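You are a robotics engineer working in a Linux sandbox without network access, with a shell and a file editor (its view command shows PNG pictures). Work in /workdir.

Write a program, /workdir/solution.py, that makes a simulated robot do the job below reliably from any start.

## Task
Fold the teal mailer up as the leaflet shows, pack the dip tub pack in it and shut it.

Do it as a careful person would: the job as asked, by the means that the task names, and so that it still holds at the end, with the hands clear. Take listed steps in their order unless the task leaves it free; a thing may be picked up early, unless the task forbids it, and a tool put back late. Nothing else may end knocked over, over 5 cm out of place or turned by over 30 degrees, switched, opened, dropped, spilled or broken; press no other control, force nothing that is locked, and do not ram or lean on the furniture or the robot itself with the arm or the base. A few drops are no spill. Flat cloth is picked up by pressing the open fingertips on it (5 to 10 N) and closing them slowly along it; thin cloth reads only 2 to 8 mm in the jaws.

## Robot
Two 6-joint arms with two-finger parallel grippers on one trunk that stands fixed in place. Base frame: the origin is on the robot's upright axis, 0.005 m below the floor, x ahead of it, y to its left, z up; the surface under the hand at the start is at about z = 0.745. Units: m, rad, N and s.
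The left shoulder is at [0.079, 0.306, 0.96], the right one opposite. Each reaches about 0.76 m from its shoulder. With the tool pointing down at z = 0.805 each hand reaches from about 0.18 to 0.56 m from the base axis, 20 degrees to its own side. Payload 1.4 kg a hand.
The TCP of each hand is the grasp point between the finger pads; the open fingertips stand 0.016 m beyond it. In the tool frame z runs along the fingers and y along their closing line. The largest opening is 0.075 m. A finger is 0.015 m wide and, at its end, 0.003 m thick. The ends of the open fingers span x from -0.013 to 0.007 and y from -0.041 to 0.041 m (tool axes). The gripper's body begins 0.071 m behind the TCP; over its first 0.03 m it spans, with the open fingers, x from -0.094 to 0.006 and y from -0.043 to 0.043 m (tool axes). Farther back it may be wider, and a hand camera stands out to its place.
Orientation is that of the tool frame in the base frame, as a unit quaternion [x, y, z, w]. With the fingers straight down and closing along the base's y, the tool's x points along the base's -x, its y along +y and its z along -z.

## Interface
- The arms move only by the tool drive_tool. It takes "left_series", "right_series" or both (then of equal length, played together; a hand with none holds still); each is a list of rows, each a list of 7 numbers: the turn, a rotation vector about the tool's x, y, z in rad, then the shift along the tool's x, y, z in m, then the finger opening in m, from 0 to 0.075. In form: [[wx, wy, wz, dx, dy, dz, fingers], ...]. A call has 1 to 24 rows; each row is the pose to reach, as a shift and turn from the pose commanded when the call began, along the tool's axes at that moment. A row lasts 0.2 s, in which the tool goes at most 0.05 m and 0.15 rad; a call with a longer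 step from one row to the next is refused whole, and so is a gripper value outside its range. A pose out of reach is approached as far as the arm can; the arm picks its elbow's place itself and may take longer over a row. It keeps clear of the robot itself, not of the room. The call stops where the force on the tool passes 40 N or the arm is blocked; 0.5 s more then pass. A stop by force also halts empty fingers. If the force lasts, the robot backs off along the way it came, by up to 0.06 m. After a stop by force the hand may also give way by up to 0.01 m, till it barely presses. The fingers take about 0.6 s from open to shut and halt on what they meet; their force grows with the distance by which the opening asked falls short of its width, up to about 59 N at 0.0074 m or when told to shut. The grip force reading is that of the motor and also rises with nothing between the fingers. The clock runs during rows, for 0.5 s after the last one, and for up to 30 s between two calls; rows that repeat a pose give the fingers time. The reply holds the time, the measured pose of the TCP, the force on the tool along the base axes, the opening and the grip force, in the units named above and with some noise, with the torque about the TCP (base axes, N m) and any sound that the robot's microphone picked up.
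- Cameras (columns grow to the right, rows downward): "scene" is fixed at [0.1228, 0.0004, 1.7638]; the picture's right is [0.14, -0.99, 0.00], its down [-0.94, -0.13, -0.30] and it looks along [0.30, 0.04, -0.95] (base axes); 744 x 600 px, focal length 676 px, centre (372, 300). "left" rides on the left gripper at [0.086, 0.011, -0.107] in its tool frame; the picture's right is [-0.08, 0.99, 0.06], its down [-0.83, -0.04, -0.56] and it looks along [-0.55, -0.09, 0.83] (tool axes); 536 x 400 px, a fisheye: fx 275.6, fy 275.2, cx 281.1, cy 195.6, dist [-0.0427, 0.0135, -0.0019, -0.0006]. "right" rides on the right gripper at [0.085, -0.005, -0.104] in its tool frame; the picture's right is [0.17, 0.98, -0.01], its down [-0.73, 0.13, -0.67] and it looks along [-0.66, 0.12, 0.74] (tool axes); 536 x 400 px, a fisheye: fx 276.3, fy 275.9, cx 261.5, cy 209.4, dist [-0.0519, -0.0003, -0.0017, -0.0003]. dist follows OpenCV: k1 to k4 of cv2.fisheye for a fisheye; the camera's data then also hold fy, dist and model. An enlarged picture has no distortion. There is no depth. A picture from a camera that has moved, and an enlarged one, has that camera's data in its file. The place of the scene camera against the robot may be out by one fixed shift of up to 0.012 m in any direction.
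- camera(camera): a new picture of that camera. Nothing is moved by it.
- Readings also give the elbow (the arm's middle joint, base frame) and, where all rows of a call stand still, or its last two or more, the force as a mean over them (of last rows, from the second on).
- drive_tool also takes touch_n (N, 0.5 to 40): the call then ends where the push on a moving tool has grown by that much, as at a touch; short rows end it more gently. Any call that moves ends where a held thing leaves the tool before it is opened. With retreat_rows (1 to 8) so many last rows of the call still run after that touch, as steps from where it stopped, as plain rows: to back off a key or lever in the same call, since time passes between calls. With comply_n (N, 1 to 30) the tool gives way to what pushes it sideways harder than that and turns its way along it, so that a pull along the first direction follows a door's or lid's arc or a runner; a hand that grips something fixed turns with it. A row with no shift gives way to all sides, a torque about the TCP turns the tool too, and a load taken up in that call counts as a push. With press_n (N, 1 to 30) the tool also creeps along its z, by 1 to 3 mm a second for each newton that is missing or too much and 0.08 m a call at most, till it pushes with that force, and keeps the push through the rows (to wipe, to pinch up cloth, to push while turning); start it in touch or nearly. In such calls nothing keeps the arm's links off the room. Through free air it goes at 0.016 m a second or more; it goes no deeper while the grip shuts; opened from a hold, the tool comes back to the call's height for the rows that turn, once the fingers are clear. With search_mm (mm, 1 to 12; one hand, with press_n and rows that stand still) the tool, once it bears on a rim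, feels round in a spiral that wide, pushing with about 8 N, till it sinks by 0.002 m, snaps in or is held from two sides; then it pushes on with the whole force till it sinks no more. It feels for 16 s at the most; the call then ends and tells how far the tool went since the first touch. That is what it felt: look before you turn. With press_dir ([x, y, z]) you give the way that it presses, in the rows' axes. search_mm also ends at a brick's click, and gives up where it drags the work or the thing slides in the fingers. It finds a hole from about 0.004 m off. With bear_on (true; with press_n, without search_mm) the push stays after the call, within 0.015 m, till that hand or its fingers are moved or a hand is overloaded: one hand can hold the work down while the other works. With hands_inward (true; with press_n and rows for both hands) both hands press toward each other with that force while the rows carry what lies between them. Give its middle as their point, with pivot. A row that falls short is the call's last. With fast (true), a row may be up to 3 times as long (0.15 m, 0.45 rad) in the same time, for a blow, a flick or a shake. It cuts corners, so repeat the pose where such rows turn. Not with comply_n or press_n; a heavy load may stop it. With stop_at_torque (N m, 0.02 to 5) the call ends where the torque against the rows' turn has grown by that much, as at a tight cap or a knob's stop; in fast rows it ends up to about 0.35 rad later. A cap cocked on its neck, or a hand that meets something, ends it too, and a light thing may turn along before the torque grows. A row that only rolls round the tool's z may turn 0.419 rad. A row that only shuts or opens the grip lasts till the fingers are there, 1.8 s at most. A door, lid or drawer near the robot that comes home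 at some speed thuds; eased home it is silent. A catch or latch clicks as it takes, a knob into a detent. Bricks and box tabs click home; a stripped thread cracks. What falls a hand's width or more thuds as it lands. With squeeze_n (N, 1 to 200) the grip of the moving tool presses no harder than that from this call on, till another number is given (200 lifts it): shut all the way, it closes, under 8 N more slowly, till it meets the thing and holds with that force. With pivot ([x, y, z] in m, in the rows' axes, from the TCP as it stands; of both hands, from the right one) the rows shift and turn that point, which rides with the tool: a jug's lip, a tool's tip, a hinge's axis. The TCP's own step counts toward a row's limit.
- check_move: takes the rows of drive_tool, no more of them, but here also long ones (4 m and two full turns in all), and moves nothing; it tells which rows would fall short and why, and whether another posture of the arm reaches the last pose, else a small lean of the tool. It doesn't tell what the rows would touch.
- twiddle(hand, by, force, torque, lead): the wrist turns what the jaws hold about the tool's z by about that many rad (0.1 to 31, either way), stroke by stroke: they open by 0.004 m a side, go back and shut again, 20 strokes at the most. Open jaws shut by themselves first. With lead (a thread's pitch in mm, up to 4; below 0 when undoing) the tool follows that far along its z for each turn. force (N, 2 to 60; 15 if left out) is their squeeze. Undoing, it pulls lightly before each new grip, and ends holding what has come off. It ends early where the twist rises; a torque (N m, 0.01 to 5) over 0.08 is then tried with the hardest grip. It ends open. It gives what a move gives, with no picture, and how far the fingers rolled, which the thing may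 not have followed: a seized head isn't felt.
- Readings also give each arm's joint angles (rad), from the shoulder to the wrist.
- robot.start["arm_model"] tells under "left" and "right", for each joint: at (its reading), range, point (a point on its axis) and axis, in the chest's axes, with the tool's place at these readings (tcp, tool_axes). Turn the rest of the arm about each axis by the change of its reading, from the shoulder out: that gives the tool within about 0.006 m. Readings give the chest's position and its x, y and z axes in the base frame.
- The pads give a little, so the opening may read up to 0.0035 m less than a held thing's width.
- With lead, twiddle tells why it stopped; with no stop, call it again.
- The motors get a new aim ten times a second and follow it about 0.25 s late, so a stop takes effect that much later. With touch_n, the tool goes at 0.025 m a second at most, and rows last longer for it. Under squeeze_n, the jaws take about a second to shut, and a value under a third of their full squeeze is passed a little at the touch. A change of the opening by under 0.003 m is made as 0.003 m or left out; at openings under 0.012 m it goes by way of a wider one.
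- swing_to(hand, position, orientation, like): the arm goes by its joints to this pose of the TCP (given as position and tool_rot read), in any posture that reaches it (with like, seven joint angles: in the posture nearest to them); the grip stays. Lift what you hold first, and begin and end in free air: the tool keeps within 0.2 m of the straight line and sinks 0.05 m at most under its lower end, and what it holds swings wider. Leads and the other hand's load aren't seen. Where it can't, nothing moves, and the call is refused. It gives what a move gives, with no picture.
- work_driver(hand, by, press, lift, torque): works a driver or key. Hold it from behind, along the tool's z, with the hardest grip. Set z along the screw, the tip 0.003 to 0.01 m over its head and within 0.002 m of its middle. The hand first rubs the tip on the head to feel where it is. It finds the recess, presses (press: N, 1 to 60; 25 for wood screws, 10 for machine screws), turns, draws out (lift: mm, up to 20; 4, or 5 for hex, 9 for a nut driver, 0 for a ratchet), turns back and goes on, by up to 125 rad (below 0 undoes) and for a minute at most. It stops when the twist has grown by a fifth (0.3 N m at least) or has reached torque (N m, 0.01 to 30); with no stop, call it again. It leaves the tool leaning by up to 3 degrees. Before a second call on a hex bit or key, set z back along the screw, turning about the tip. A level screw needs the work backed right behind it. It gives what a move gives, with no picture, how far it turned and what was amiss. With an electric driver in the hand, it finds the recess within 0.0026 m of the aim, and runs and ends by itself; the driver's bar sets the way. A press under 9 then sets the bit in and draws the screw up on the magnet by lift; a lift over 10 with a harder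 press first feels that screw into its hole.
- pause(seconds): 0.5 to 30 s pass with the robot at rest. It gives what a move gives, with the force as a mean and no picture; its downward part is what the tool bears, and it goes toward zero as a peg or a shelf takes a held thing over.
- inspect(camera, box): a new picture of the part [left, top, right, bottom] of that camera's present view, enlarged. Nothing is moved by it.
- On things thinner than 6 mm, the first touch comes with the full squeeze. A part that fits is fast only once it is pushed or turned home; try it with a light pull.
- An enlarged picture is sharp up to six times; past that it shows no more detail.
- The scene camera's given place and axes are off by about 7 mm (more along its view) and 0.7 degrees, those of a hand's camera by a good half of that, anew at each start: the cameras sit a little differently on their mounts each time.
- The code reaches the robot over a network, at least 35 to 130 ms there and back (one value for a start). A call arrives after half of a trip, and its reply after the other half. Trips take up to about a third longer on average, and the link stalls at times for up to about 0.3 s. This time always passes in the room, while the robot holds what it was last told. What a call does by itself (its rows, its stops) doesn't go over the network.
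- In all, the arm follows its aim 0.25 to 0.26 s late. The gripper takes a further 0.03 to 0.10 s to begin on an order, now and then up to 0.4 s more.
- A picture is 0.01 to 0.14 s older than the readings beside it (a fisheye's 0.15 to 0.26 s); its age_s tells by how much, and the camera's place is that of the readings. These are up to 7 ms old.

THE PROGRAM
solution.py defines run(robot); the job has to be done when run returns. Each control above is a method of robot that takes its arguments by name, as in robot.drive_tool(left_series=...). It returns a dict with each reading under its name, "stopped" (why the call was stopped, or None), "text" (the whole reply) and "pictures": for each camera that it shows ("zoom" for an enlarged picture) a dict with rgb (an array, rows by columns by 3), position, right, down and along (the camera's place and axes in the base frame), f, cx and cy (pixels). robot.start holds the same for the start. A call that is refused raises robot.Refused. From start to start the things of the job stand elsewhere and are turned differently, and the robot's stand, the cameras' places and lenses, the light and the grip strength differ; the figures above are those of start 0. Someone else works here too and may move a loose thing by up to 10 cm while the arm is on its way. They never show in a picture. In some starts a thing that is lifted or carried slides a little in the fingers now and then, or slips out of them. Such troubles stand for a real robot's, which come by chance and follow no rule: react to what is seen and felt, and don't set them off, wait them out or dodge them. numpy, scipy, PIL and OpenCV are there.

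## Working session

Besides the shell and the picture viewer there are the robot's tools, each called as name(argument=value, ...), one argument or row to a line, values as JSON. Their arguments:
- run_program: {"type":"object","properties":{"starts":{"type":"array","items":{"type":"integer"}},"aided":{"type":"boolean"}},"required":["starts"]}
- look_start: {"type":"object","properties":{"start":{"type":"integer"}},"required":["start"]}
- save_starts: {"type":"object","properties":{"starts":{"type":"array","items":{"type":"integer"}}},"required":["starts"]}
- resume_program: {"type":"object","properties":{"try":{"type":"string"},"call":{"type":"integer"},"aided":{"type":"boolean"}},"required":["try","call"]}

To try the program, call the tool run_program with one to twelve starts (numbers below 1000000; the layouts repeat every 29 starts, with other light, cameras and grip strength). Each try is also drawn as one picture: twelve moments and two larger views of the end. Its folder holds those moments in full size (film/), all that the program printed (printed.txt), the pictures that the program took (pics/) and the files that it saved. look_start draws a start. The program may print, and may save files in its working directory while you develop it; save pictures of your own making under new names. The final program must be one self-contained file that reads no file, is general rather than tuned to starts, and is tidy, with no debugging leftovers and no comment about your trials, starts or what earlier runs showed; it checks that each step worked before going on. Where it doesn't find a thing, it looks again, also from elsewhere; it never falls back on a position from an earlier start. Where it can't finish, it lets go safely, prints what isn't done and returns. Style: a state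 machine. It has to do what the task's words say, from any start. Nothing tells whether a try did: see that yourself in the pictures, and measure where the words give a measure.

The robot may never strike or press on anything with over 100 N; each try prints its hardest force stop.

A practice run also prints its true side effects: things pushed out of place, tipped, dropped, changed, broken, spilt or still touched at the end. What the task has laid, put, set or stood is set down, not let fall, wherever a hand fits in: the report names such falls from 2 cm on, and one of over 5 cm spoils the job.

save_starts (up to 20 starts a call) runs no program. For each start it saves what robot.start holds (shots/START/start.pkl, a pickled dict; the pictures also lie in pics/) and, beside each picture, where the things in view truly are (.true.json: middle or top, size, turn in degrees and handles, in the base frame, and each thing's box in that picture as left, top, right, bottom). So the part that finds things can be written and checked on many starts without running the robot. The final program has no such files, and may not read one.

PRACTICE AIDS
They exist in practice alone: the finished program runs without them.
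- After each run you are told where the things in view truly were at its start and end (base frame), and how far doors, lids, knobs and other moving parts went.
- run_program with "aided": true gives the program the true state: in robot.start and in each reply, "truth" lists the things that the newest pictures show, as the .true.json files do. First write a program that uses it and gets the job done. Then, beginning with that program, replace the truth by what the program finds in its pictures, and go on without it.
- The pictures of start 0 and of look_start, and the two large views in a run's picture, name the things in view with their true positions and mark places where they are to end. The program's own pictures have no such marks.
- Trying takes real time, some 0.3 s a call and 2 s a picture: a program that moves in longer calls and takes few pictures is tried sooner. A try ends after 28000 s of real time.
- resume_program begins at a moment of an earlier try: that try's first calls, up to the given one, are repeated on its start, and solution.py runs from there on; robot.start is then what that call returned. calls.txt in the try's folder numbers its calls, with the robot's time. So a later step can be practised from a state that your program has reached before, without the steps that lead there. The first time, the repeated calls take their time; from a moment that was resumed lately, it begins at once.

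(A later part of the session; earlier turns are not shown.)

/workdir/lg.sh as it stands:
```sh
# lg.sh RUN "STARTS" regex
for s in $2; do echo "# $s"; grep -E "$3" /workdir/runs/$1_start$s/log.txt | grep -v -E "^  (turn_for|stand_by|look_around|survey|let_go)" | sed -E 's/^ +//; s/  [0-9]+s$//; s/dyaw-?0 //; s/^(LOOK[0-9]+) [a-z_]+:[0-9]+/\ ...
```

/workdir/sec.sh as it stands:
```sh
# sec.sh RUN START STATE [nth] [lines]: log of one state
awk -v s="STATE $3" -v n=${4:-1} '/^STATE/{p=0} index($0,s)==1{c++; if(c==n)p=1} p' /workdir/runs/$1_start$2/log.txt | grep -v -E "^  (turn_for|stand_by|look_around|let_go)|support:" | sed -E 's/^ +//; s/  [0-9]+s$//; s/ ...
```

run_program(
  starts=[20,3,21,2,9,13,14,15,16,17,18,19],
  aided=true,
)

```text
start 20: the program ran to its end; ended at 996 s after 756 calls; force stops 0; side effects: none; picture: runs/091_start20/film.png
truly, at the start (base frame, m): teal mailer middle [0.47, 0.197, 0.739], turned -97.0 degrees; dip tub pack middle [0.666, -0.025, 0.758], turned 73.0 degrees; teal mailer inside top [0.474, 0.197, 0.741], turned -97.0 degrees; teal mailer front wall middle [0.386, 0.207, 0.739], turned to 0.0 degrees (shut 90.0, open 0.0); teal mailer left front ear middle [0.401, 0.323, 0.739], turned to -0.0 degrees (shut 90.0, open 0.0); teal mailer right front ear middle [0.374, 0.092, 0.739], turned to -0.0 degrees (shut 90.0, open 0.0); teal mailer left outer wall middle [0.485, 0.321, 0.739], turned to -0.0 degrees (shut 90.0, open 0.0); teal mailer left wall top middle [0.488, 0.353, 0.739], turned to 0.0 degrees (shut 90.0, open 0.0); teal mailer right outer wall middle [0.456, 0.074, 0.739], turned to -0.0 degrees (shut 90.0, open 0.0); teal mailer left inner wall middle [0.492, 0.384, 0.739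], turned to 0.0 degrees (shut 90.0, open 0.0); teal mailer right wall top middle [0.452, 0.042, 0.739], turned to 0.0 degrees (shut 90.0, open 0.0); teal mailer back wall middle [0.555, 0.187, 0.739], turned to -0.0 degrees (shut 90.0, open 0.0); teal mailer left back ear middle [0.567, 0.303, 0.739], turned to 0.0 degrees (shut 90.0, open 0.0); teal mailer right inner wall middle [0.448, 0.01, 0.739], turned to 0.0 degrees (shut 90.0, open 0.0); teal mailer right back ear middle [0.54, 0.072, 0.739], turned to 0.0 degrees (shut 90.0, open 0.0); teal mailer lid middle [0.637, 0.178, 0.739], turned to -0.0 degrees (shut 90.0, open 0.0)
truly, at the end (base frame, m): teal mailer middle [0.414, -0.001, 0.739], turned -92.0 degrees; teal mailer inside top [0.418, -0.002, 0.741], turned -92.0 degrees
truly, parts that move: teal mailer front wall turns from 90 (shut) to 0 (open) degrees: 0 at the start, -5.3 to 108.7 on the way, 89.1 at the end; teal mailer left front ear turns from 90 (shut) to 0 (open) degrees: -0 at the start, -0.7 to 166.3 on the way, 89.5 at the end; teal mailer right front ear turns from 90 (shut) to 0 (open) degrees: -0 at the start, -0 to 164.8 on the way, 89.5 at the end; teal mailer left outer wall turns from 90 (shut) to 0 (open) degrees: -0 at the start, -0.6 to 90.6 on the way, 89.6 at the end; teal mailer left wall top turns from 90 (shut) to 0 (open) degrees: 0 at the start, 0 to 98 on the way, 80 at the end; teal mailer right outer wall turns from 90 (shut) to 0 (open) degrees: -0 at the start, -1.5 to 90.5 on the way, 89.6 at the end; teal mailer left inner wall turns from 90 (shut) to 0 (open) degrees: 0 at the start, 0 to 111.4 on the way, 99.2 at the end; teal mailer right wall top turns from 90 (shut) to 0 (open) degrees: 0 at the start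, 0 to 99.2 on the way, 81 at the end
The mailer is folded, packed and shut.

start 3: the program ran to its end; ended at 1016 s after 897 calls; force stops 0; side effects: tub mailer right front ear is still touched; tub mailer left side is still touched; tub mailer left inner is still touched; tub mailer lid is still touched; picture: runs/091_start3/film.png
truly, at the start (base frame, m): teal mailer middle [0.477, 0.074, 0.737], turned -62.0 degrees; dip tub pack middle [0.674, -0.263, 0.756], turned -84.0 degrees; teal mailer inside top [0.481, 0.076, 0.739], turned -62.0 degrees; teal mailer left front ear middle [0.342, 0.14, 0.737], turned to -0.0 degrees (shut 90.0, open 0.0); teal mailer left wall top middle [0.397, 0.223, 0.737], turned to 0.0 degrees (shut 90.0, open 0.0); teal mailer left outer wall middle [0.414, 0.192, 0.737], turned to -0.0 degrees (shut 90.0, open 0.0); teal mailer left inner wall middle [0.38, 0.254, 0.737], turned to 0.0 degrees (shut 90.0, open 0.0); teal mailer front wall middle [0.399, 0.032, 0.737], turned to 0.0 degrees (shut 90.0, open 0.0); teal mailer left back ear middle [0.496, 0.224, 0.737], turned to 0.0 degrees (shut 90.0, open 0.0); teal mailer back wall middle [0.556, 0.117, 0.737], turned to -0.0 degrees (shut 90.0, open 0.0); teal mailer right front ear middle [0.458, -0.075, 0.737], turned to -0.0 degrees (shut 90.0, open 0.0); teal mailer left lid wing middle [0.58, 0.259, 0.737], turned to 0.0 degrees (shut 90.0, open 0.0); teal mailer right outer wall middle [0.541, -0.043, 0.737], turned to -0.0 degrees (shut 90.0, open 0.0); teal mailer lid middle [0.633, 0.159, 0.737], turned to -0.0 degrees (shut 90.0, open 0.0); teal mailer right wall top middle [0.558, -0.074, 0.737], turned to 0.0 degrees (shut 90.0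, open 0.0); teal mailer right back ear middle [0.613, 0.009, 0.737], turned to 0.0 degrees (shut 90.0, open 0.0)
truly, at the end (base frame, m): teal mailer middle [0.382, 0.001, 0.737], turned -92.0 degrees; dip tub pack middle [0.598, -0.229, 0.756], turned 0.0 degrees; teal mailer inside top [0.386, 0.0, 0.739], turned -92.0 degrees; teal mailer left inner wall middle [0.384, 0.095, 0.771], turned to 95.9 degrees (shut 90.0, open 0.0); teal mailer left outer wall middle [0.385, 0.101, 0.77], turned to 89.7 degrees (shut 90.0, open 0.0); teal mailer left front ear middle [0.353, 0.099, 0.767], turned to 89.5 degrees (shut 90.0, open 0.0); teal mailer right front ear middle [0.347, -0.095, 0.767], turned to 91.6 degrees (shut 90.0, open 0.0); teal mailer left wall top middle [0.384, 0.098, 0.802], turned to 84.6 degrees (shut 90.0, open 0.0); teal mailer right back ear middle [0.414, -0.108, 0.769], turned to 65.4 degrees (shut 90.0, open 0.0); teal mailer right outer wall middle [0.378, -0.132, 0.745], turned to 13.6 degrees (shut 90.0, open 0.0); teal mailer left back ear middle [0.418, 0.097, 0.769], turned to 89.5 degrees (shut 90.0, open 0.0); teal mailer right inner wall middle [0.377, -0.157, 0.787], turned to 67.2 degrees (shut 90.0, open 0.0); teal mailer right wall top middle [0.377, -0.166, 0.755], turned to 28.8 degrees (shut 90.0, open 0.0); teal mailer front wall middle [0.325, 0.002, 0.769], turned to 91.2 degrees (shut 90.0, open 0.0); teal mailer back wall middle [0.44, -0.001, 0.77], turned to 86.8 degrees (shut 90.0, open 0.0); teal mailer left lid wing middle [0.453, 0.112, 0.857], turned to -1.3 degrees (shut 90.0, open 0.0)
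truly, parts that move: teal mailer left front ear turns from 90 (shut) to 0 (open) degrees: -0 at the start, -1.7 to 162.4 on the way, 89.5 at the end; teal mailer left wall top turns from 90 (shut) to 0 (open) degrees: 0 at the start, 0 to 99.2 on the way, 84.6 at the end; teal mailer left outer wall turns from 90 (shut) to 0 (open) degrees: -0 at the start, -0.3 to 90.4 on the way, 89.7 at the end; teal mailer left inner wall turns from 90 (shut) to 0 (open) degrees: 0 at the start, 0 to 108.2 on the way, 95.9 at the end; teal mailer front wall turns from 90 (shut) to 0 (open) degrees: 0 at the start, -5.3 to 108.2 on the way, 91.2 at the end; teal mailer left back ear turns from 90 (shut) to 0 (open) degrees: 0 at the start, -0.1 to 150.8 on the way, 89.5 at the end; teal mailer back wall turns from 90 (shut) to 0 (open) degrees: -0 at the start, -0 to 134.4 on the way, 86.8 at the end; teal mailer right front ear turns from 90 (shut) to 0 (open) degrees: -0 at the start, -0 to 165.5 on the way, 91.6 at the end
roll_side: the tabs of the right wall do not click
roll_side: the tabs of the right wall do not click
roll_side: the tabs of the right wall do not click
roll_side: the tabs of the right wall do not click
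HALT failed roll_side_right

start 21: the program ran to its end; ended at 936 s after 721 calls; force stops 0; side effects: none; picture: runs/091_start21/film.png
truly, at the start (base frame, m): teal mailer middle [0.449, 0.167, 0.739], turned -114.0 degrees; dip tub pack middle [0.448, -0.139, 0.757], turned -4.0 degrees; teal mailer inside top [0.453, 0.165, 0.74], turned -114.0 degrees; teal mailer left front ear middle [0.415, 0.31, 0.739], turned to -0.0 degrees (shut 90.0, open 0.0); teal mailer front wall middle [0.366, 0.203, 0.739], turned to 0.0 degrees (shut 90.0, open 0.0); teal mailer left outer wall middle [0.499, 0.282, 0.739], turned to -0.0 degrees (shut 90.0, open 0.0); teal mailer left wall top middle [0.513, 0.313, 0.739], turned to 0.0 degrees (shut 90.0, open 0.0); teal mailer left inner wall middle [0.526, 0.344, 0.739], turned to 0.0 degrees (shut 90.0, open 0.0); teal mailer right front ear middle [0.32, 0.094, 0.739], turned to -0.0 degrees (shut 90.0, open 0.0); teal mailer left back ear middle [0.577, 0.239, 0.739], turned to 0.0 degrees (shut 90.0, open 0.0); teal mailer back wall middle [0.532, 0.13, 0.739], turned to -0.0 degrees (shut 90.0, open 0.0); teal mailer right outer wall middle [0.398, 0.051, 0.739], turned to -0.0 degrees (shut 90.0, open 0.0); teal mailer right wall top middle [0.385, 0.02, 0.739], turned to 0.0 degrees (shut 90.0, open 0.0); teal mailer right back ear middle [0.483, 0.023, 0.739], turned to 0.0 degrees (shut 90.0, open 0.0); teal mailer right inner wall middle [0.371, -0.01, 0.739], turned to 0.0 degrees (shut 90.0, open 0.0); teal mailer left lid wing middle [0.656, 0.192, 0.739], turned to 0.0 degrees (shut 90.0, open 0.0)
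truly, at the end (base frame, m): teal mailer middle [0.416, 0.0, 0.739], turned -87.0 degrees
truly, parts that move: teal mailer left front ear turns from 90 (shut) to 0 (open) degrees: -0 at the start, -0 to 166.3 on the way, 89.5 at the end; teal mailer front wall turns from 90 (shut) to 0 (open) degrees: 0 at the start, -3.7 to 109.8 on the way, 89.5 at the end; teal mailer left outer wall turns from 90 (shut) to 0 (open) degrees: -0 at the start, -0.5 to 90.6 on the way, 89.6 at the end; teal mailer left wall top turns from 90 (shut) to 0 (open) degrees: 0 at the start, 0 to 98.5 on the way, 79.7 at the end; teal mailer left inner wall turns from 90 (shut) to 0 (open) degrees: 0 at the start, 0 to 105.1 on the way, 99.5 at the end; teal mailer right front ear turns from 90 (shut) to 0 (open) degrees: -0 at the start, -0.8 to 164.4 on the way, 89.5 at the end; teal mailer left back ear turns from 90 (shut) to 0 (open) degrees: 0 at the start, -0.1 to 161.2 on the way, 89.5 at the end; teal mailer back wall turns from 90 (shut) to 0 (open) degrees: -0 at the start, -0 to 135.2 on the way, 90.9 at the end
The mailer is folded, packed and shut.

start 2: the program ran to its end; ended at 923 s after 738 calls; force stops 0; side effects: none; picture: runs/091_start2/film.png
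truly, at the start (base frame, m): teal mailer middle [0.432, 0.155, 0.737], turned -77.0 degrees; dip tub pack middle [0.464, -0.153, 0.755], turned -166.0 degrees; teal mailer inside top [0.436, 0.156, 0.738], turned -77.0 degrees; teal mailer left front ear middle [0.323, 0.258, 0.737], turned to -0.0 degrees (shut 90.0, open 0.0); teal mailer front wall middle [0.351, 0.136, 0.737], turned to 0.0 degrees (shut 90.0, open 0.0); teal mailer left outer wall middle [0.402, 0.282, 0.737], turned to -0.0 degrees (shut 90.0, open 0.0); teal mailer left wall top middle [0.395, 0.312, 0.737], turned to 0.0 degrees (shut 90.0, open 0.0); teal mailer left inner wall middle [0.388, 0.34, 0.737], turned to 0.0 degrees (shut 90.0, open 0.0); teal mailer left back ear middle [0.483, 0.295, 0.737], turned to 0.0 degrees (shut 90.0, open 0.0); teal mailer back wall middle [0.513, 0.174, 0.737], turned to -0.0 degrees (shut 90.0, open 0.0); teal mailer right front ear middle [0.38, 0.015, 0.737], turned to -0.0 degrees (shut 90.0, open 0.0); teal mailer right outer wall middle [0.462, 0.028, 0.737], turned to -0.0 degrees (shut 90.0, open 0.0); teal mailer right wall top middle [0.468, -0.001, 0.737], turned to 0.0 degrees (shut 90.0, open 0.0); teal mailer right back ear middle [0.54, 0.053, 0.737], turned to 0.0 degrees (shut 90.0, open 0.0); teal mailer left lid wing middle [0.567, 0.302, 0.737], turned to 0.0 degrees (shut 90.0, open 0.0); teal mailer lid middle [0.593, 0.193, 0.737], turned to -0.0 degrees (shut 90.0, open 0.0)
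truly, at the end (base frame, m): teal mailer middle [0.408, -0.008, 0.737], turned -92.0 degrees; teal mailer inside top [0.413, -0.008, 0.738], turned -92.0 degrees
truly, parts that move: teal mailer left front ear turns from 90 (shut) to 0 (open) degrees: -0 at the start, -0 to 166.6 on the way, 89.5 at the end; teal mailer front wall turns from 90 (shut) to 0 (open) degrees: 0 at the start, -4.5 to 108.6 on the way, 89.1 at the end; teal mailer left outer wall turns from 90 (shut) to 0 (open) degrees: -0 at the start, -0.2 to 90.6 on the way, 89.6 at the end; teal mailer left wall top turns from 90 (shut) to 0 (open) degrees: 0 at the start, 0 to 99.1 on the way, 79.6 at the end; teal mailer left inner wall turns from 90 (shut) to 0 (open) degrees: 0 at the start, 0 to 110.1 on the way, 99.5 at the end; teal mailer left back ear turns from 90 (shut) to 0 (open) degrees: 0 at the start, 0 to 160.5 on the way, 89.5 at the end; teal mailer back wall turns from 90 (shut) to 0 (open) degrees: -0 at the start, -0 to 133.9 on the way, 91.3 at the end; teal mailer right front ear turns from 90 (shut) to 0 (open) degrees: -0 at the start, -0 to 165.9 on the way, 89.5 at the end
The mailer is folded, packed and shut.

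start 9: the program ran to its end; ended at 946 s after 726 calls; force stops 0; side effects: none; picture: runs/091_start9/film.png
truly, at the start (base frame, m): teal mailer middle [0.472, 0.154, 0.745], turned -110.0 degrees; dip tub pack middle [0.412, -0.168, 0.764], turned -23.0 degrees; teal mailer inside top [0.475, 0.153, 0.747], turned -110.0 degrees; teal mailer right inner wall middle [0.402, -0.033, 0.745], turned to 0.0 degrees (shut 90.0, open 0.0); teal mailer right wall top middle [0.414, 0.0, 0.745], turned to 0.0 degrees (shut 90.0, open 0.0); teal mailer right outer wall middle [0.426, 0.033, 0.745], turned to 0.0 degrees (shut 90.0, open 0.0); teal mailer right front ear middle [0.351, 0.073, 0.745], turned to -0.0 degrees (shut 90.0, open 0.0); teal mailer front wall middle [0.391, 0.184, 0.745], turned to 0.0 degrees (shut 90.0, open 0.0); teal mailer right back ear middle [0.51, 0.013, 0.745], turned to 0.0 degrees (shut 90.0, open 0.0); teal mailer left front ear middle [0.433, 0.295, 0.745], turned to -0.0 degrees (shut 90.0, open 0.0); teal mailer right lid wing middle [0.595, -0.009, 0.745], turned to 0.0 degrees (shut 90.0, open 0.0); teal mailer left outer wall middle [0.517, 0.276, 0.745], turned to -0.0 degrees (shut 90.0, open 0.0); teal mailer left wall top middle [0.529, 0.309, 0.745], turned to 0.0 degrees (shut 90.0, open 0.0); teal mailer back wall middle [0.553, 0.124, 0.745], turned to -0.0 degrees (shut 90.0, open 0.0); teal mailer left inner wall middle [0.541, 0.341, 0.745], turned to 0.0 degrees (shut 90.0, open 0.0); teal mailer left back ear middle [0.593, 0.236, 0.745], turned to 0.0 degrees (shut 90.0, open 0.0)
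truly, at the end (base frame, m): teal mailer middle [0.4, -0.002, 0.745], turned -90.0 degrees; teal mailer inside top [0.404, -0.002, 0.747], turned -90.0 degrees
truly, parts that move: teal mailer right inner wall turns from 90 (shut) to 0 (open) degrees: 0 at the start, 0 to 110.8 on the way, 98.8 at the end; teal mailer right wall top turns from 90 (shut) to 0 (open) degrees: 0 at the start, 0 to 99.6 on the way, 80.4 at the end; teal mailer right outer wall turns from 90 (shut) to 0 (open) degrees: 0 at the start, -3.5 to 90.4 on the way, 89.6 at the end; teal mailer right front ear turns from 90 (shut) to 0 (open) degrees: -0 at the start, -0 to 162.9 on the way, 89.5 at the end; teal mailer front wall turns from 90 (shut) to 0 (open) degrees: 0 at the start, -4.1 to 109.4 on the way, 89.2 at the end; teal mailer right back ear turns from 90 (shut) to 0 (open) degrees: 0 at the start, -0.1 to 149.6 on the way, 89.5 at the end; teal mailer left front ear turns from 90 (shut) to 0 (open) degrees: -0 at the start, -0 to 160.9 on the way, 89.5 at the end; teal mailer right lid wing turns from 90 (shut) to 0 (open) degrees: 0 at the start, -0.4 to 154.2 on the way, 91.8 at the end
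The mailer is folded, packed and shut.

start 13: the program ran to its end; ended at 956 s after 739 calls; force stops 0; side effects: none; picture: runs/091_start13/film.png
truly, at the start (base frame, m): teal mailer middle [0.278, 0.224, 0.74], turned -87.0 degrees; dip tub pack middle [0.384, -0.18, 0.758], turned -25.0 degrees; teal mailer inside top [0.282, 0.224, 0.741], turned -87.0 degrees; teal mailer left outer wall middle [0.272, 0.351, 0.74], turned to -0.0 degrees (shut 90.0, open 0.0); teal mailer back wall middle [0.365, 0.228, 0.74], turned to -0.0 degrees (shut 90.0, open 0.0); teal mailer left back ear middle [0.357, 0.349, 0.74], turned to 0.0 degrees (shut 90.0, open 0.0); teal mailer left wall top middle [0.27, 0.382, 0.74], turned to 0.0 degrees (shut 90.0, open 0.0); teal mailer front wall middle [0.192, 0.219, 0.74], turned to 0.0 degrees (shut 90.0, open 0.0); teal mailer left front ear middle [0.187, 0.341, 0.74], turned to -0.0 degrees (shut 90.0, open 0.0); teal mailer left inner wall middle [0.268, 0.413, 0.74], turned to 0.0 degrees (shut 90.0, open 0.0); teal mailer lid middle [0.45, 0.232, 0.74], turned to -0.0 degrees (shut 90.0, open 0.0); teal mailer left lid wing middle [0.445, 0.341, 0.74], turned to 0.0 degrees (shut 90.0, open 0.0); teal mailer right outer wall middle [0.284, 0.096, 0.74], turned to -0.0 degrees (shut 90.0, open 0.0); teal mailer right back ear middle [0.369, 0.106, 0.74], turned to 0.0 degrees (shut 90.0, open 0.0); teal mailer right front ear middle [0.199, 0.098, 0.74], turned to -0.0 degrees (shut 90.0, open 0.0); teal mailer right wall top middle [0.286, 0.065, 0.74], turned to 0.0 degrees (shut 90.0, open 0.0)
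truly, at the end (base frame, m): teal mailer middle [0.396, -0.002, 0.74], turned -92.0 degrees; teal mailer inside top [0.4, -0.003, 0.741], turned -92.0 degrees
truly, parts that move: teal mailer left outer wall turns from 90 (shut) to 0 (open) degrees: -0 at the start, -0 to 90.6 on the way, 89.6 at the end; teal mailer back wall turns from 90 (shut) to 0 (open) degrees: -0 at the start, -0 to 135.3 on the way, 91.4 at the end; teal mailer left back ear turns from 90 (shut) to 0 (open) degrees: 0 at the start, -0.2 to 163.5 on the way, 89.5 at the end; teal mailer left wall top turns from 90 (shut) to 0 (open) degrees: 0 at the start, 0 to 99.1 on the way, 81.4 at the end; teal mailer front wall turns from 90 (shut) to 0 (open) degrees: 0 at the start, -1.7 to 109.8 on the way, 89.1 at the end; teal mailer left front ear turns from 90 (shut) to 0 (open) degrees: -0 at the start, -0 to 166.1 on the way, 89.5 at the end; teal mailer left inner wall turns from 90 (shut) to 0 (open) degrees: 0 at the start, 0 to 112.1 on the way, 97.8 at the end; teal mailer lid turns from 90 (shut) to 0 (open) degrees: -0 at the start, -10.4 to 91 on the way, 90.9 at the end
park_pack: the pack is not where it was
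The mailer is folded, packed and shut.

start 14: the program ran to its end; ended at 952 s after 764 calls; force stops 0; side effects: none; picture: runs/091_start14/film.png
truly, at the start (base frame, m): teal mailer middle [0.411, 0.212, 0.744], turned -101.0 degrees; dip tub pack middle [0.48, -0.09, 0.763], turned 27.0 degrees; teal mailer inside top [0.415, 0.211, 0.746], turned -101.0 degrees; teal mailer front wall middle [0.329, 0.228, 0.744], turned to 0.0 degrees (shut 90.0, open 0.0); teal mailer left front ear middle [0.353, 0.348, 0.744], turned to -0.0 degrees (shut 90.0, open 0.0); teal mailer left outer wall middle [0.436, 0.342, 0.744], turned to -0.0 degrees (shut 90.0, open 0.0); teal mailer right front ear middle [0.306, 0.108, 0.744], turned to -0.0 degrees (shut 90.0, open 0.0); teal mailer left wall top middle [0.443, 0.375, 0.744], turned to 0.0 degrees (shut 90.0, open 0.0); teal mailer left inner wall middle [0.449, 0.408, 0.744], turned to 0.0 degrees (shut 90.0, open 0.0); teal mailer right outer wall middle [0.386, 0.082, 0.744], turned to -0.0 degrees (shut 90.0, open 0.0); teal mailer back wall middle [0.494, 0.196, 0.744], turned to -0.0 degrees (shut 90.0, open 0.0); teal mailer left back ear middle [0.516, 0.316, 0.744], turned to 0.0 degrees (shut 90.0, open 0.0); teal mailer right wall top middle [0.379, 0.049, 0.744], turned to 0.0 degrees (shut 90.0, open 0.0); teal mailer right back ear middle [0.469, 0.076, 0.744], turned to 0.0 degrees (shut 90.0, open 0.0); teal mailer right inner wall middle [0.373, 0.017, 0.744], turned to 0.0 degrees (shut 90.0, open 0.0); teal mailer lid middle [0.575, 0.18, 0.744], turned to -0.0 degrees (shut 90.0, open 0.0)
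truly, at the end (base frame, m): teal mailer middle [0.402, -0.007, 0.744], turned -91.0 degrees; teal mailer inside top [0.406, -0.007, 0.746], turned -91.0 degrees
truly, parts that move: teal mailer front wall turns from 90 (shut) to 0 (open) degrees: 0 at the start, -4.3 to 108.4 on the way, 89.1 at the end; teal mailer left front ear turns from 90 (shut) to 0 (open) degrees: -0 at the start, -1.6 to 165.5 on the way, 89.5 at the end; teal mailer left outer wall turns from 90 (shut) to 0 (open) degrees: -0 at the start, -0.5 to 90.6 on the way, 89.6 at the end; teal mailer right front ear turns from 90 (shut) to 0 (open) degrees: -0 at the start, -0 to 166.4 on the way, 89.5 at the end; teal mailer left wall top turns from 90 (shut) to 0 (open) degrees: 0 at the start, 0 to 99.1 on the way, 81.5 at the end; teal mailer left inner wall turns from 90 (shut) to 0 (open) degrees: 0 at the start, 0 to 112.3 on the way, 97.7 at the end; teal mailer right outer wall turns from 90 (shut) to 0 (open) degrees: -0 at the start, -0.6 to 90.4 on the way, 89.6 at the end; teal mailer back wall turns from 90 (shut) to 0 (open) degrees: -0 at the start, -0 to 134.4 on the way, 91.2 at the end
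The mailer is folded, packed and shut.

start 15: the program ran to its end; ended at 1055 s after 790 calls; force stops 0; side effects: none; picture: runs/091_start15/film.png
truly, at the start (base frame, m): teal mailer middle [0.414, 0.236, 0.743], turned -84.0 degrees; dip tub pack middle [0.466, -0.148, 0.761], turned -6.0 degrees; teal mailer inside top [0.418, 0.236, 0.744], turned -84.0 degrees; teal mailer left front ear middle [0.321, 0.351, 0.743], turned to -0.0 degrees (shut 90.0, open 0.0); teal mailer left outer wall middle [0.401, 0.365, 0.743], turned to -0.0 degrees (shut 90.0, open 0.0); teal mailer left wall top middle [0.397, 0.395, 0.743], turned to 0.0 degrees (shut 90.0, open 0.0); teal mailer front wall middle [0.333, 0.228, 0.743], turned to 0.0 degrees (shut 90.0, open 0.0); teal mailer left inner wall middle [0.395, 0.425, 0.743], turned to 0.0 degrees (shut 90.0, open 0.0); teal mailer left back ear middle [0.481, 0.367, 0.743], turned to 0.0 degrees (shut 90.0, open 0.0); teal mailer back wall middle [0.495, 0.244, 0.743], turned to -0.0 degrees (shut 90.0, open 0.0); teal mailer right front ear middle [0.346, 0.105, 0.743], turned to -0.0 degrees (shut 90.0, open 0.0); teal mailer left lid wing middle [0.563, 0.363, 0.743], turned to 0.0 degrees (shut 90.0, open 0.0); teal mailer right outer wall middle [0.427, 0.106, 0.743], turned to -0.0 degrees (shut 90.0, open 0.0); teal mailer lid middle [0.574, 0.252, 0.743], turned to -0.0 degrees (shut 90.0, open 0.0); teal mailer right wall top middle [0.43, 0.076, 0.743], turned to 0.0 degrees (shut 90.0, open 0.0); teal mailer right back ear middle [0.506, 0.121, 0.743], turned to 0.0 degrees (shut 90.0, open 0.0)
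truly, at the end (base frame, m): teal mailer middle [0.389, -0.005, 0.743], turned -94.0 degrees
truly, parts that move: teal mailer left front ear turns from 90 (shut) to 0 (open) degrees: -0 at the start, -0 to 166.2 on the way, 89.5 at the end; teal mailer left outer wall turns from 90 (shut) to 0 (open) degrees: -0 at the start, -0.1 to 90.6 on the way, 89.5 at the end; teal mailer left wall top turns from 90 (shut) to 0 (open) degrees: 0 at the start, 0 to 99.4 on the way, 81.3 at the end; teal mailer front wall turns from 90 (shut) to 0 (open) degrees: 0 at the start, -1.9 to 108.4 on the way, 89.3 at the end; teal mailer left inner wall turns from 90 (shut) to 0 (open) degrees: 0 at the start, 0 to 111 on the way, 97.9 at the end; teal mailer left back ear turns from 90 (shut) to 0 (open) degrees: 0 at the start, 0 to 154.9 on the way, 89.5 at the end; teal mailer back wall turns from 90 (shut) to 0 (open) degrees: -0 at the start, -0 to 131.6 on the way, 91.1 at the end; teal mailer right front ear turns from 90 (shut) to 0 (open) degrees: -0 at the start, -0 to 164.2 on the way, 89.5 at the end
The mailer is folded, packed and shut.

start 16: the program ran to its end; ended at 978 s after 788 calls; force stops 0; side effects: none; picture: runs/091_start16/film.png
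truly, at the start (base frame, m): teal mailer middle [0.349, 0.105, 0.732], turned -85.0 degrees; dip tub pack middle [0.306, -0.215, 0.751], turned -145.0 degrees; teal mailer inside top [0.354, 0.106, 0.734], turned -85.0 degrees; teal mailer left outer wall middle [0.337, 0.231, 0.732], turned to -0.0 degrees (shut 90.0, open 0.0); teal mailer left wall top middle [0.334, 0.263, 0.732], turned to 0.0 degrees (shut 90.0, open 0.0); teal mailer left back ear middle [0.424, 0.233, 0.732], turned to 0.0 degrees (shut 90.0, open 0.0); teal mailer left front ear middle [0.251, 0.216, 0.732], turned to -0.0 degrees (shut 90.0, open 0.0); teal mailer left inner wall middle [0.331, 0.294, 0.732], turned to 0.0 degrees (shut 90.0, open 0.0); teal mailer back wall middle [0.437, 0.114, 0.732], turned to -0.0 degrees (shut 90.0, open 0.0); teal mailer front wall middle [0.262, 0.097, 0.732], turned to 0.0 degrees (shut 90.0, open 0.0); teal mailer right front ear middle [0.274, -0.022, 0.732], turned to -0.0 degrees (shut 90.0, open 0.0); teal mailer left lid wing middle [0.513, 0.229, 0.732], turned to 0.0 degrees (shut 90.0, open 0.0); teal mailer right wall top middle [0.364, -0.052, 0.732], turned to 0.0 degrees (shut 90.0, open 0.0); teal mailer right outer wall middle [0.361, -0.02, 0.732], turned to -0.0 degrees (shut 90.0, open 0.0); teal mailer right inner wall middle [0.367, -0.083, 0.732], turned to 0.0 degrees (shut 90.0, open 0.0); teal mailer lid middle [0.522, 0.122, 0.732], turned to -0.0 degrees (shut 90.0, open 0.0)
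truly, at the end (base frame, m): teal mailer middle [0.39, -0.009, 0.732], turned -92.0 degrees
truly, parts that move: teal mailer left outer wall turns from 90 (shut) to 0 (open) degrees: -0 at the start, -0.7 to 90.7 on the way, 89.6 at the end; teal mailer left wall top turns from 90 (shut) to 0 (open) degrees: 0 at the start, 0 to 99.1 on the way, 79.8 at the end; teal mailer left back ear turns from 90 (shut) to 0 (open) degrees: 0 at the start, -0.1 to 165.7 on the way, 89.5 at the end; teal mailer left front ear turns from 90 (shut) to 0 (open) degrees: -0 at the start, -0 to 166.8 on the way, 89.5 at the end; teal mailer left inner wall turns from 90 (shut) to 0 (open) degrees: 0 at the start, 0 to 112 on the way, 99.3 at the end; teal mailer back wall turns from 90 (shut) to 0 (open) degrees: -0 at the start, -0 to 135.8 on the way, 91.3 at the end; teal mailer front wall turns from 90 (shut) to 0 (open) degrees: 0 at the start, -1.4 to 109 on the way, 89.1 at the end; teal mailer right front ear turns from 90 (shut) to 0 (open) degrees: -0 at the start, -0 to 164.9 on the way, 89.5 at the end
put_pack_in: the pack is not where it was
The mailer is folded, packed and shut.

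start 17: the program ran to its end; ended at 111 s after 73 calls; force stops 0; side effects: none; picture: runs/091_start17/film.png
truly, at the start (base frame, m): teal mailer middle [0.347, 0.068, 0.742], turned -120.0 degrees; dip tub pack middle [0.461, -0.249, 0.761], turned 102.0 degrees; teal mailer inside top [0.35, 0.066, 0.744], turned -120.0 degrees; teal mailer left front ear middle [0.339, 0.216, 0.742], turned to -0.0 degrees (shut 90.0, open 0.0); teal mailer left outer wall middle [0.414, 0.183, 0.742], turned to -0.0 degrees (shut 90.0, open 0.0); teal mailer left wall top middle [0.431, 0.212, 0.742], turned to 0.0 degrees (shut 90.0, open 0.0); teal mailer front wall middle [0.276, 0.109, 0.742], turned to -0.0 degrees (shut 90.0, open 0.0); teal mailer left inner wall middle [0.447, 0.24, 0.742], turned to 0.0 degrees (shut 90.0, open 0.0); teal mailer left back ear middle [0.479, 0.134, 0.742], turned to 0.0 degrees (shut 90.0, open 0.0); teal mailer back wall middle [0.418, 0.026, 0.742], turned to -0.0 degrees (shut 90.0, open 0.0); teal mailer left lid wing middle [0.546, 0.084, 0.742], turned to 0.0 degrees (shut 90.0, open 0.0); teal mailer right front ear middle [0.214, 0.001, 0.742], turned to -0.0 degrees (shut 90.0, open 0.0); teal mailer lid middle [0.488, -0.015, 0.742], turned to -0.0 degrees (shut 90.0, open 0.0); teal mailer right outer wall middle [0.279, -0.048, 0.742], turned to 0.0 degrees (shut 90.0, open 0.0); teal mailer right back ear middle [0.354, -0.081, 0.742], turned to 0.0 degrees (shut 90.0, open 0.0); teal mailer right wall top middle [0.263, -0.077, 0.742], turned to 0.0 degrees (shut 90.0, open 0.0)
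truly, at the end (base frame, m): teal mailer middle [0.347, 0.068, 0.742], turned -120.0 degrees; dip tub pack middle [0.461, -0.249, 0.761], turned 102.0 degrees; teal mailer inside top [0.35, 0.066, 0.744], turned -120.0 degrees; teal mailer right lid wing middle [0.431, -0.114, 0.742], turned to 0.0 degrees (shut 90.0, open 0.0); teal mailer right back ear middle [0.354, -0.081, 0.742], turned to 0.0 degrees (shut 90.0, open 0.0); teal mailer tuck flap middle [0.555, -0.054, 0.742], turned to -0.0 degrees (shut 90.0, open 0.0); teal mailer lid middle [0.488, -0.015, 0.742], turned to -0.0 degrees (shut 90.0, open 0.0); teal mailer right inner wall middle [0.246, -0.105, 0.742], turned to 0.0 degrees (shut 90.0, open 0.0); teal mailer right wall top middle [0.263, -0.077, 0.742], turned to 0.0 degrees (shut 90.0, open 0.0); teal mailer right outer wall middle [0.279, -0.048, 0.742], turned to 0.0 degrees (shut 90.0, open 0.0); teal mailer back wall middle [0.418, 0.026, 0.742], turned to -0.0 degrees (shut 90.0, open 0.0); teal mailer left front ear middle [0.339, 0.216, 0.742], turned to -0.0 degrees (shut 90.0, open 0.0); teal mailer left inner wall middle [0.447, 0.24, 0.742], turned to 0.0 degrees (shut 90.0, open 0.0); teal mailer left wall top middle [0.431, 0.212, 0.742], turned to 0.0 degrees (shut 90.0, open 0.0); teal mailer left lid wing middle [0.546, 0.084, 0.742], turned to 0.0 degrees (shut 90.0, open 0.0); teal mailer left outer wall middle [0.414, 0.183, 0.742], turned to -0.0 degrees (shut 90.0, open 0.0)
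truly, parts that move: teal mailer left front ear turns from 90 (shut) to 0 (open) degrees: -0 at the start, -0 to -0 on the way, -0 at the end; teal mailer left outer wall turns from 90 (shut) to 0 (open) degrees: -0 at the start, -0 to -0 on the way, -0 at the end; teal mailer left wall top turns from 90 (shut) to 0 (open) degrees: 0 at the start, 0 to 0 on the way, 0 at the end; teal mailer front wall turns from 90 (shut) to 0 (open) degrees: -0 at the start, -0 to -0 on the way, -0 at the end; teal mailer left inner wall turns from 90 (shut) to 0 (open) degrees: 0 at the start, 0 to 0 on the way, 0 at the end; teal mailer left back ear turns from 90 (shut) to 0 (open) degrees: 0 at the start, 0 to 0 on the way, 0 at the end; teal mailer back wall turns from 90 (shut) to 0 (open) degrees: -0 at the start, -0 to -0 on the way, -0 at the end; teal mailer left lid wing turns from 90 (shut) to 0 (open) degrees: 0 at the start, 0 to 0 on the way, 0 at the end
park_pack: the pack is not where it was
park_pack: the pack is not where it was
park_pack: the pack is not where it was
park_pack: the pack is not where it was
HALT failed park_pack

start 18: the program ran to its end; ended at 976 s after 768 calls; force stops 0; side effects: none; picture: runs/091_start18/film.png
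truly, at the start (base frame, m): teal mailer middle [0.307, 0.122, 0.744], turned -98.0 degrees; dip tub pack middle [0.388, -0.218, 0.762], turned -179.0 degrees; teal mailer inside top [0.311, 0.121, 0.745], turned -98.0 degrees; teal mailer left back ear middle [0.405, 0.229, 0.744], turned to 0.0 degrees (shut 90.0, open 0.0); teal mailer left outer wall middle [0.324, 0.246, 0.744], turned to -0.0 degrees (shut 90.0, open 0.0); teal mailer left wall top middle [0.328, 0.277, 0.744], turned to 0.0 degrees (shut 90.0, open 0.0); teal mailer back wall middle [0.391, 0.11, 0.744], turned to -0.0 degrees (shut 90.0, open 0.0); teal mailer left inner wall middle [0.332, 0.307, 0.744], turned to 0.0 degrees (shut 90.0, open 0.0); teal mailer left lid wing middle [0.487, 0.205, 0.744], turned to 0.0 degrees (shut 90.0, open 0.0); teal mailer left front ear middle [0.241, 0.251, 0.744], turned to -0.0 degrees (shut 90.0, open 0.0); teal mailer lid middle [0.472, 0.099, 0.744], turned to -0.0 degrees (shut 90.0, open 0.0); teal mailer front wall middle [0.224, 0.133, 0.744], turned to 0.0 degrees (shut 90.0, open 0.0); teal mailer right inner wall middle [0.282, -0.063, 0.744], turned to 0.0 degrees (shut 90.0, open 0.0); teal mailer right wall top middle [0.286, -0.033, 0.744], turned to 0.0 degrees (shut 90.0, open 0.0); teal mailer right outer wall middle [0.29, -0.003, 0.744], turned to -0.0 degrees (shut 90.0, open 0.0); teal mailer right back ear middle [0.373, -0.007, 0.744], turned to 0.0 degrees (shut 90.0, open 0.0)
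truly, at the end (base frame, m): teal mailer middle [0.385, -0.004, 0.744], turned -90.0 degrees; teal mailer inside top [0.39, -0.004, 0.745], turned -90.0 degrees
truly, parts that move: teal mailer left back ear turns from 90 (shut) to 0 (open) degrees: 0 at the start, -0.2 to 161.7 on the way, 89.5 at the end; teal mailer left outer wall turns from 90 (shut) to 0 (open) degrees: -0 at the start, -0.5 to 90.6 on the way, 89.6 at the end; teal mailer left wall top turns from 90 (shut) to 0 (open) degrees: 0 at the start, 0 to 99.2 on the way, 79.6 at the end; teal mailer back wall turns from 90 (shut) to 0 (open) degrees: -0 at the start, -0 to 135.9 on the way, 91.2 at the end; teal mailer left inner wall turns from 90 (shut) to 0 (open) degrees: 0 at the start, 0 to 110.2 on the way, 99.5 at the end; teal mailer left lid wing turns from 90 (shut) to 0 (open) degrees: 0 at the start, 0 to 156.6 on the way, 93.1 at the end; teal mailer left front ear turns from 90 (shut) to 0 (open) degrees: -0 at the start, -0 to 163.4 on the way, 89.5 at the end; teal mailer lid turns from 90 (shut) to 0 (open) degrees: -0 at the start, -9.8 to 91.2 on the way, 91.2 at the end
fold_back: the right hand has no strip
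The mailer is folded, packed and shut.

start 19: the program ran to its end; ended at 910 s after 734 calls; force stops 0; side effects: none; picture: runs/091_start19/film.png
truly, at the start (base frame, m): teal mailer middle [0.268, 0.188, 0.748], turned -94.0 degrees; dip tub pack middle [0.369, -0.08, 0.767], turned 14.0 degrees; teal mailer inside top [0.272, 0.187, 0.749], turned -94.0 degrees; teal mailer left back ear middle [0.357, 0.306, 0.748], turned to 0.0 degrees (shut 90.0, open 0.0); teal mailer left outer wall middle [0.277, 0.319, 0.748], turned to -0.0 degrees (shut 90.0, open 0.0); teal mailer left wall top middle [0.279, 0.35, 0.748], turned to 0.0 degrees (shut 90.0, open 0.0); teal mailer left inner wall middle [0.281, 0.381, 0.748], turned to 0.0 degrees (shut 90.0, open 0.0); teal mailer left lid wing middle [0.438, 0.289, 0.748], turned to 0.0 degrees (shut 90.0, open 0.0); teal mailer back wall middle [0.35, 0.182, 0.748], turned to -0.0 degrees (shut 90.0, open 0.0); teal mailer left front ear middle [0.196, 0.316, 0.748], turned to -0.0 degrees (shut 90.0, open 0.0); teal mailer lid middle [0.43, 0.177, 0.748], turned to -0.0 degrees (shut 90.0, open 0.0); teal mailer front wall middle [0.187, 0.193, 0.748], turned to -0.0 degrees (shut 90.0, open 0.0); teal mailer tuck flap middle [0.506, 0.172, 0.748], turned to -0.0 degrees (shut 90.0, open 0.0); teal mailer right back ear middle [0.34, 0.059, 0.748], turned to 0.0 degrees (shut 90.0, open 0.0); teal mailer right outer wall middle [0.259, 0.056, 0.748], turned to -0.0 degrees (shut 90.0, open 0.0); teal mailer right lid wing middle [0.423, 0.065, 0.748], turned to 0.0 degrees (shut 90.0, open 0.0)
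truly, at the end (base frame, m): teal mailer middle [0.387, -0.007, 0.748], turned -92.0 degrees; teal mailer inside top [0.391, -0.007, 0.749], turned -92.0 degrees
truly, parts that move: teal mailer left back ear turns from 90 (shut) to 0 (open) degrees: 0 at the start, -0.2 to 164.4 on the way, 89.5 at the end; teal mailer left outer wall turns from 90 (shut) to 0 (open) degrees: -0 at the start, -0.3 to 90.7 on the way, 89.6 at the end; teal mailer left wall top turns from 90 (shut) to 0 (open) degrees: 0 at the start, 0 to 98.9 on the way, 79.8 at the end; teal mailer left inner wall turns from 90 (shut) to 0 (open) degrees: 0 at the start, 0 to 110 on the way, 99.4 at the end; teal mailer left lid wing turns from 90 (shut) to 0 (open) degrees: 0 at the start, 0 to 159.6 on the way, 94.9 at the end; teal mailer back wall turns from 90 (shut) to 0 (open) degrees: -0 at the start, -0 to 135.6 on the way, 91.2 at the end; teal mailer left front ear turns from 90 (shut) to 0 (open) degrees: -0 at the start, -0 to 166.2 on the way, 89.5 at the end; teal mailer lid turns from 90 (shut) to 0 (open) degrees: -0 at the start, -9.7 to 91.4 on the way, 91.4 at the end
The mailer is folded, packed and shut.
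```

```bash
cd /workdir; cp -r src old_src_091; sh lg.sh 091 17 'PACK|take_pack|STATE' | head -12; sh sec.sh 091 3 roll_side_right 1 40; ls runs/091_start17/pics | grep right.png | tail -3
```

```text
# 17
STATE take_stock call 0 t=0 real=0
PACK scene [459 -253 102] [461 -249 761 102 0]
STATE survey call 6 t=5 real=7
PACK scene [456 -250 102] [461 -249 761 102 0]
STATE park_pack call 39 t=57 real=59
11 r[212 259 102] e[-2 2 1] F[0 0 -1] g74.9 
PACK right False [461 -249 761 102 0]
STATE take_stock call 43 t=65 real=67
PACK scene [456 -249 102] [461 -249 761 102 0]
STATE park_pack call 49 t=70 real=76
11 r[214 257 102] e[0 0 1] F[0 0 0] g74.9 
52 r[253 -20 17] e[0 0 -1] F[0 0 0] 
53 r[102 -2 95] e[-1 -2 0] F[-2 1 -2] g30.2 Ro=85 Rt=6 Ri=19 
55 r[74 -4 81] e[1 -4 -2] F[-2 1 -3] g40.0 m[384 6 737 -90 0] Ro=90 Rt=19 Ri=60 
57 r[72 2 48] e[-1 2 2] F[1 0 -3] g30.2 Ro=88 Rt=16 Ri=125 
58 r[99 2 28] e[-2 2 3] F[0 1 -4] g27.4 Rfe=90 Rbe=90 Ro=90 Ri=138 
18 r[99 1 28] e[-3 1 3] F[0 1 -3] g32.0 Rt=22 Ri=130 
56 r[99 -4 17] e[-2 -4 -6] F[1 -1 1] g31.0 Ri=134 
56 r[101 -4 18] e[0 -4 -6] F[2 -2 3] g31.3 
56 r[101 -4 20] e[0 -4 -4] F[1 -1 2] g31.3 
20 r[96 -3 20] e[-6 -3 -3] F[1 0 1] g8.3 Rt=57 Ri=123 
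63 r[92 -5 24] e[-4 -2 -3] F[1 0 0] g15.8 Rt=48 
64 r[97 -4 24] e[1 -1 -2] F[0 0 1] g8.3 m[383 5 739 -90 1] Lt=81 Rt=56 
65 r[97 -5 24] e[1 -2 -2] F[0 0 0] g9.0 Rt=59 
67 r[98 -11 17] e[2 -8 -9] F[1 -1 -13] g9.4 m[382 5 737 -91 0] Ri=119 
67 r[97 -16 3] e[0 -5 -14] F[1 -2 -14] g9.4 
18 r[101 -2 25] e[0 -2 0] F[0 1 -1] g32.4 Rt=45 Ri=111 
56 r[106 -3 18] e[4 -3 -6] F[0 -1 -1] g29.5 Ri=117 
56 r[102 -3 19] e[0 -3 -5] F[1 -1 1] g29.5 Ri=115 
56 r[103 -3 20] e[1 -3 -4] F[1 -2 3] g29.5 
20 r[98 -3 21] e[-3 -3 -3] F[1 -1 2] g8.3 Rt=57 Ri=122 
63 r[93 -3 26] e[-5 0 0] F[1 -1 2] g16.6 Rt=50 
64 r[97 -2 26] e[-1 1 0] F[0 -1 2] g8.3 Rt=57 
65 r[96 -4 26] e[-2 -1 0] F[0 1 0] g8.6 
67 r[99 -8 20] e[1 -5 -7] F[1 -1 -13] g9.0 Rt=60 Ri=120 
67 r[98 -10 15] e[0 -2 -4] F[0 0 -21] g9.4 
67 r[100 -13 6] e[2 -3 -9] F[0 -1 -23] g9.4 
18 r[102 -2 24] e[1 -3 0] F[0 1 -1] g32.0 m[380 3 737 -91 0] Rt=46 Ri=111 
56 r[107 -5 17] e[6 -5 -6] F[0 -1 -1] g31.0 Ri=116 
56 r[103 -4 19] e[2 -4 -4] F[0 -1 1] g30.2 Ri=114 
56 r[102 -5 19] e[0 -5 -4] F[0 0 0] g30.2 
20 r[97 -2 21] e[-4 -2 -3] F[1 0 1] g8.3 m[380 5 738 -91 0] Rt=57 Ri=122 
63 r[92 -4 25] e[-5 -1 -1] F[1 1 1] g16.6 Rt=51 
64 r[96 -3 26] e[-1 -1 0] F[0 0 1] g8.3 Rt=57 
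65 r[97 -2 26] e[0 0 0] F[0 0 1] g8.6 
67 r[98 -7 21] e[1 -5 -6] F[1 -1 -13] g8.6 Rt=60 Ri=120 
67 r[98 -9 18] e[0 -2 -2] F[0 0 -22] g9.0 
67 r[101 -12 13] e[3 -4 -5] F[0 0 -26] g9.0 
67 r[101 -14 10] e[0 -1 -3] F[0 0 -30] g9.0 
PRINT roll_side: the tabs of the right wall do not click
FAILED roll_side_right
063_right.png
075_right.png
087_right.png
```

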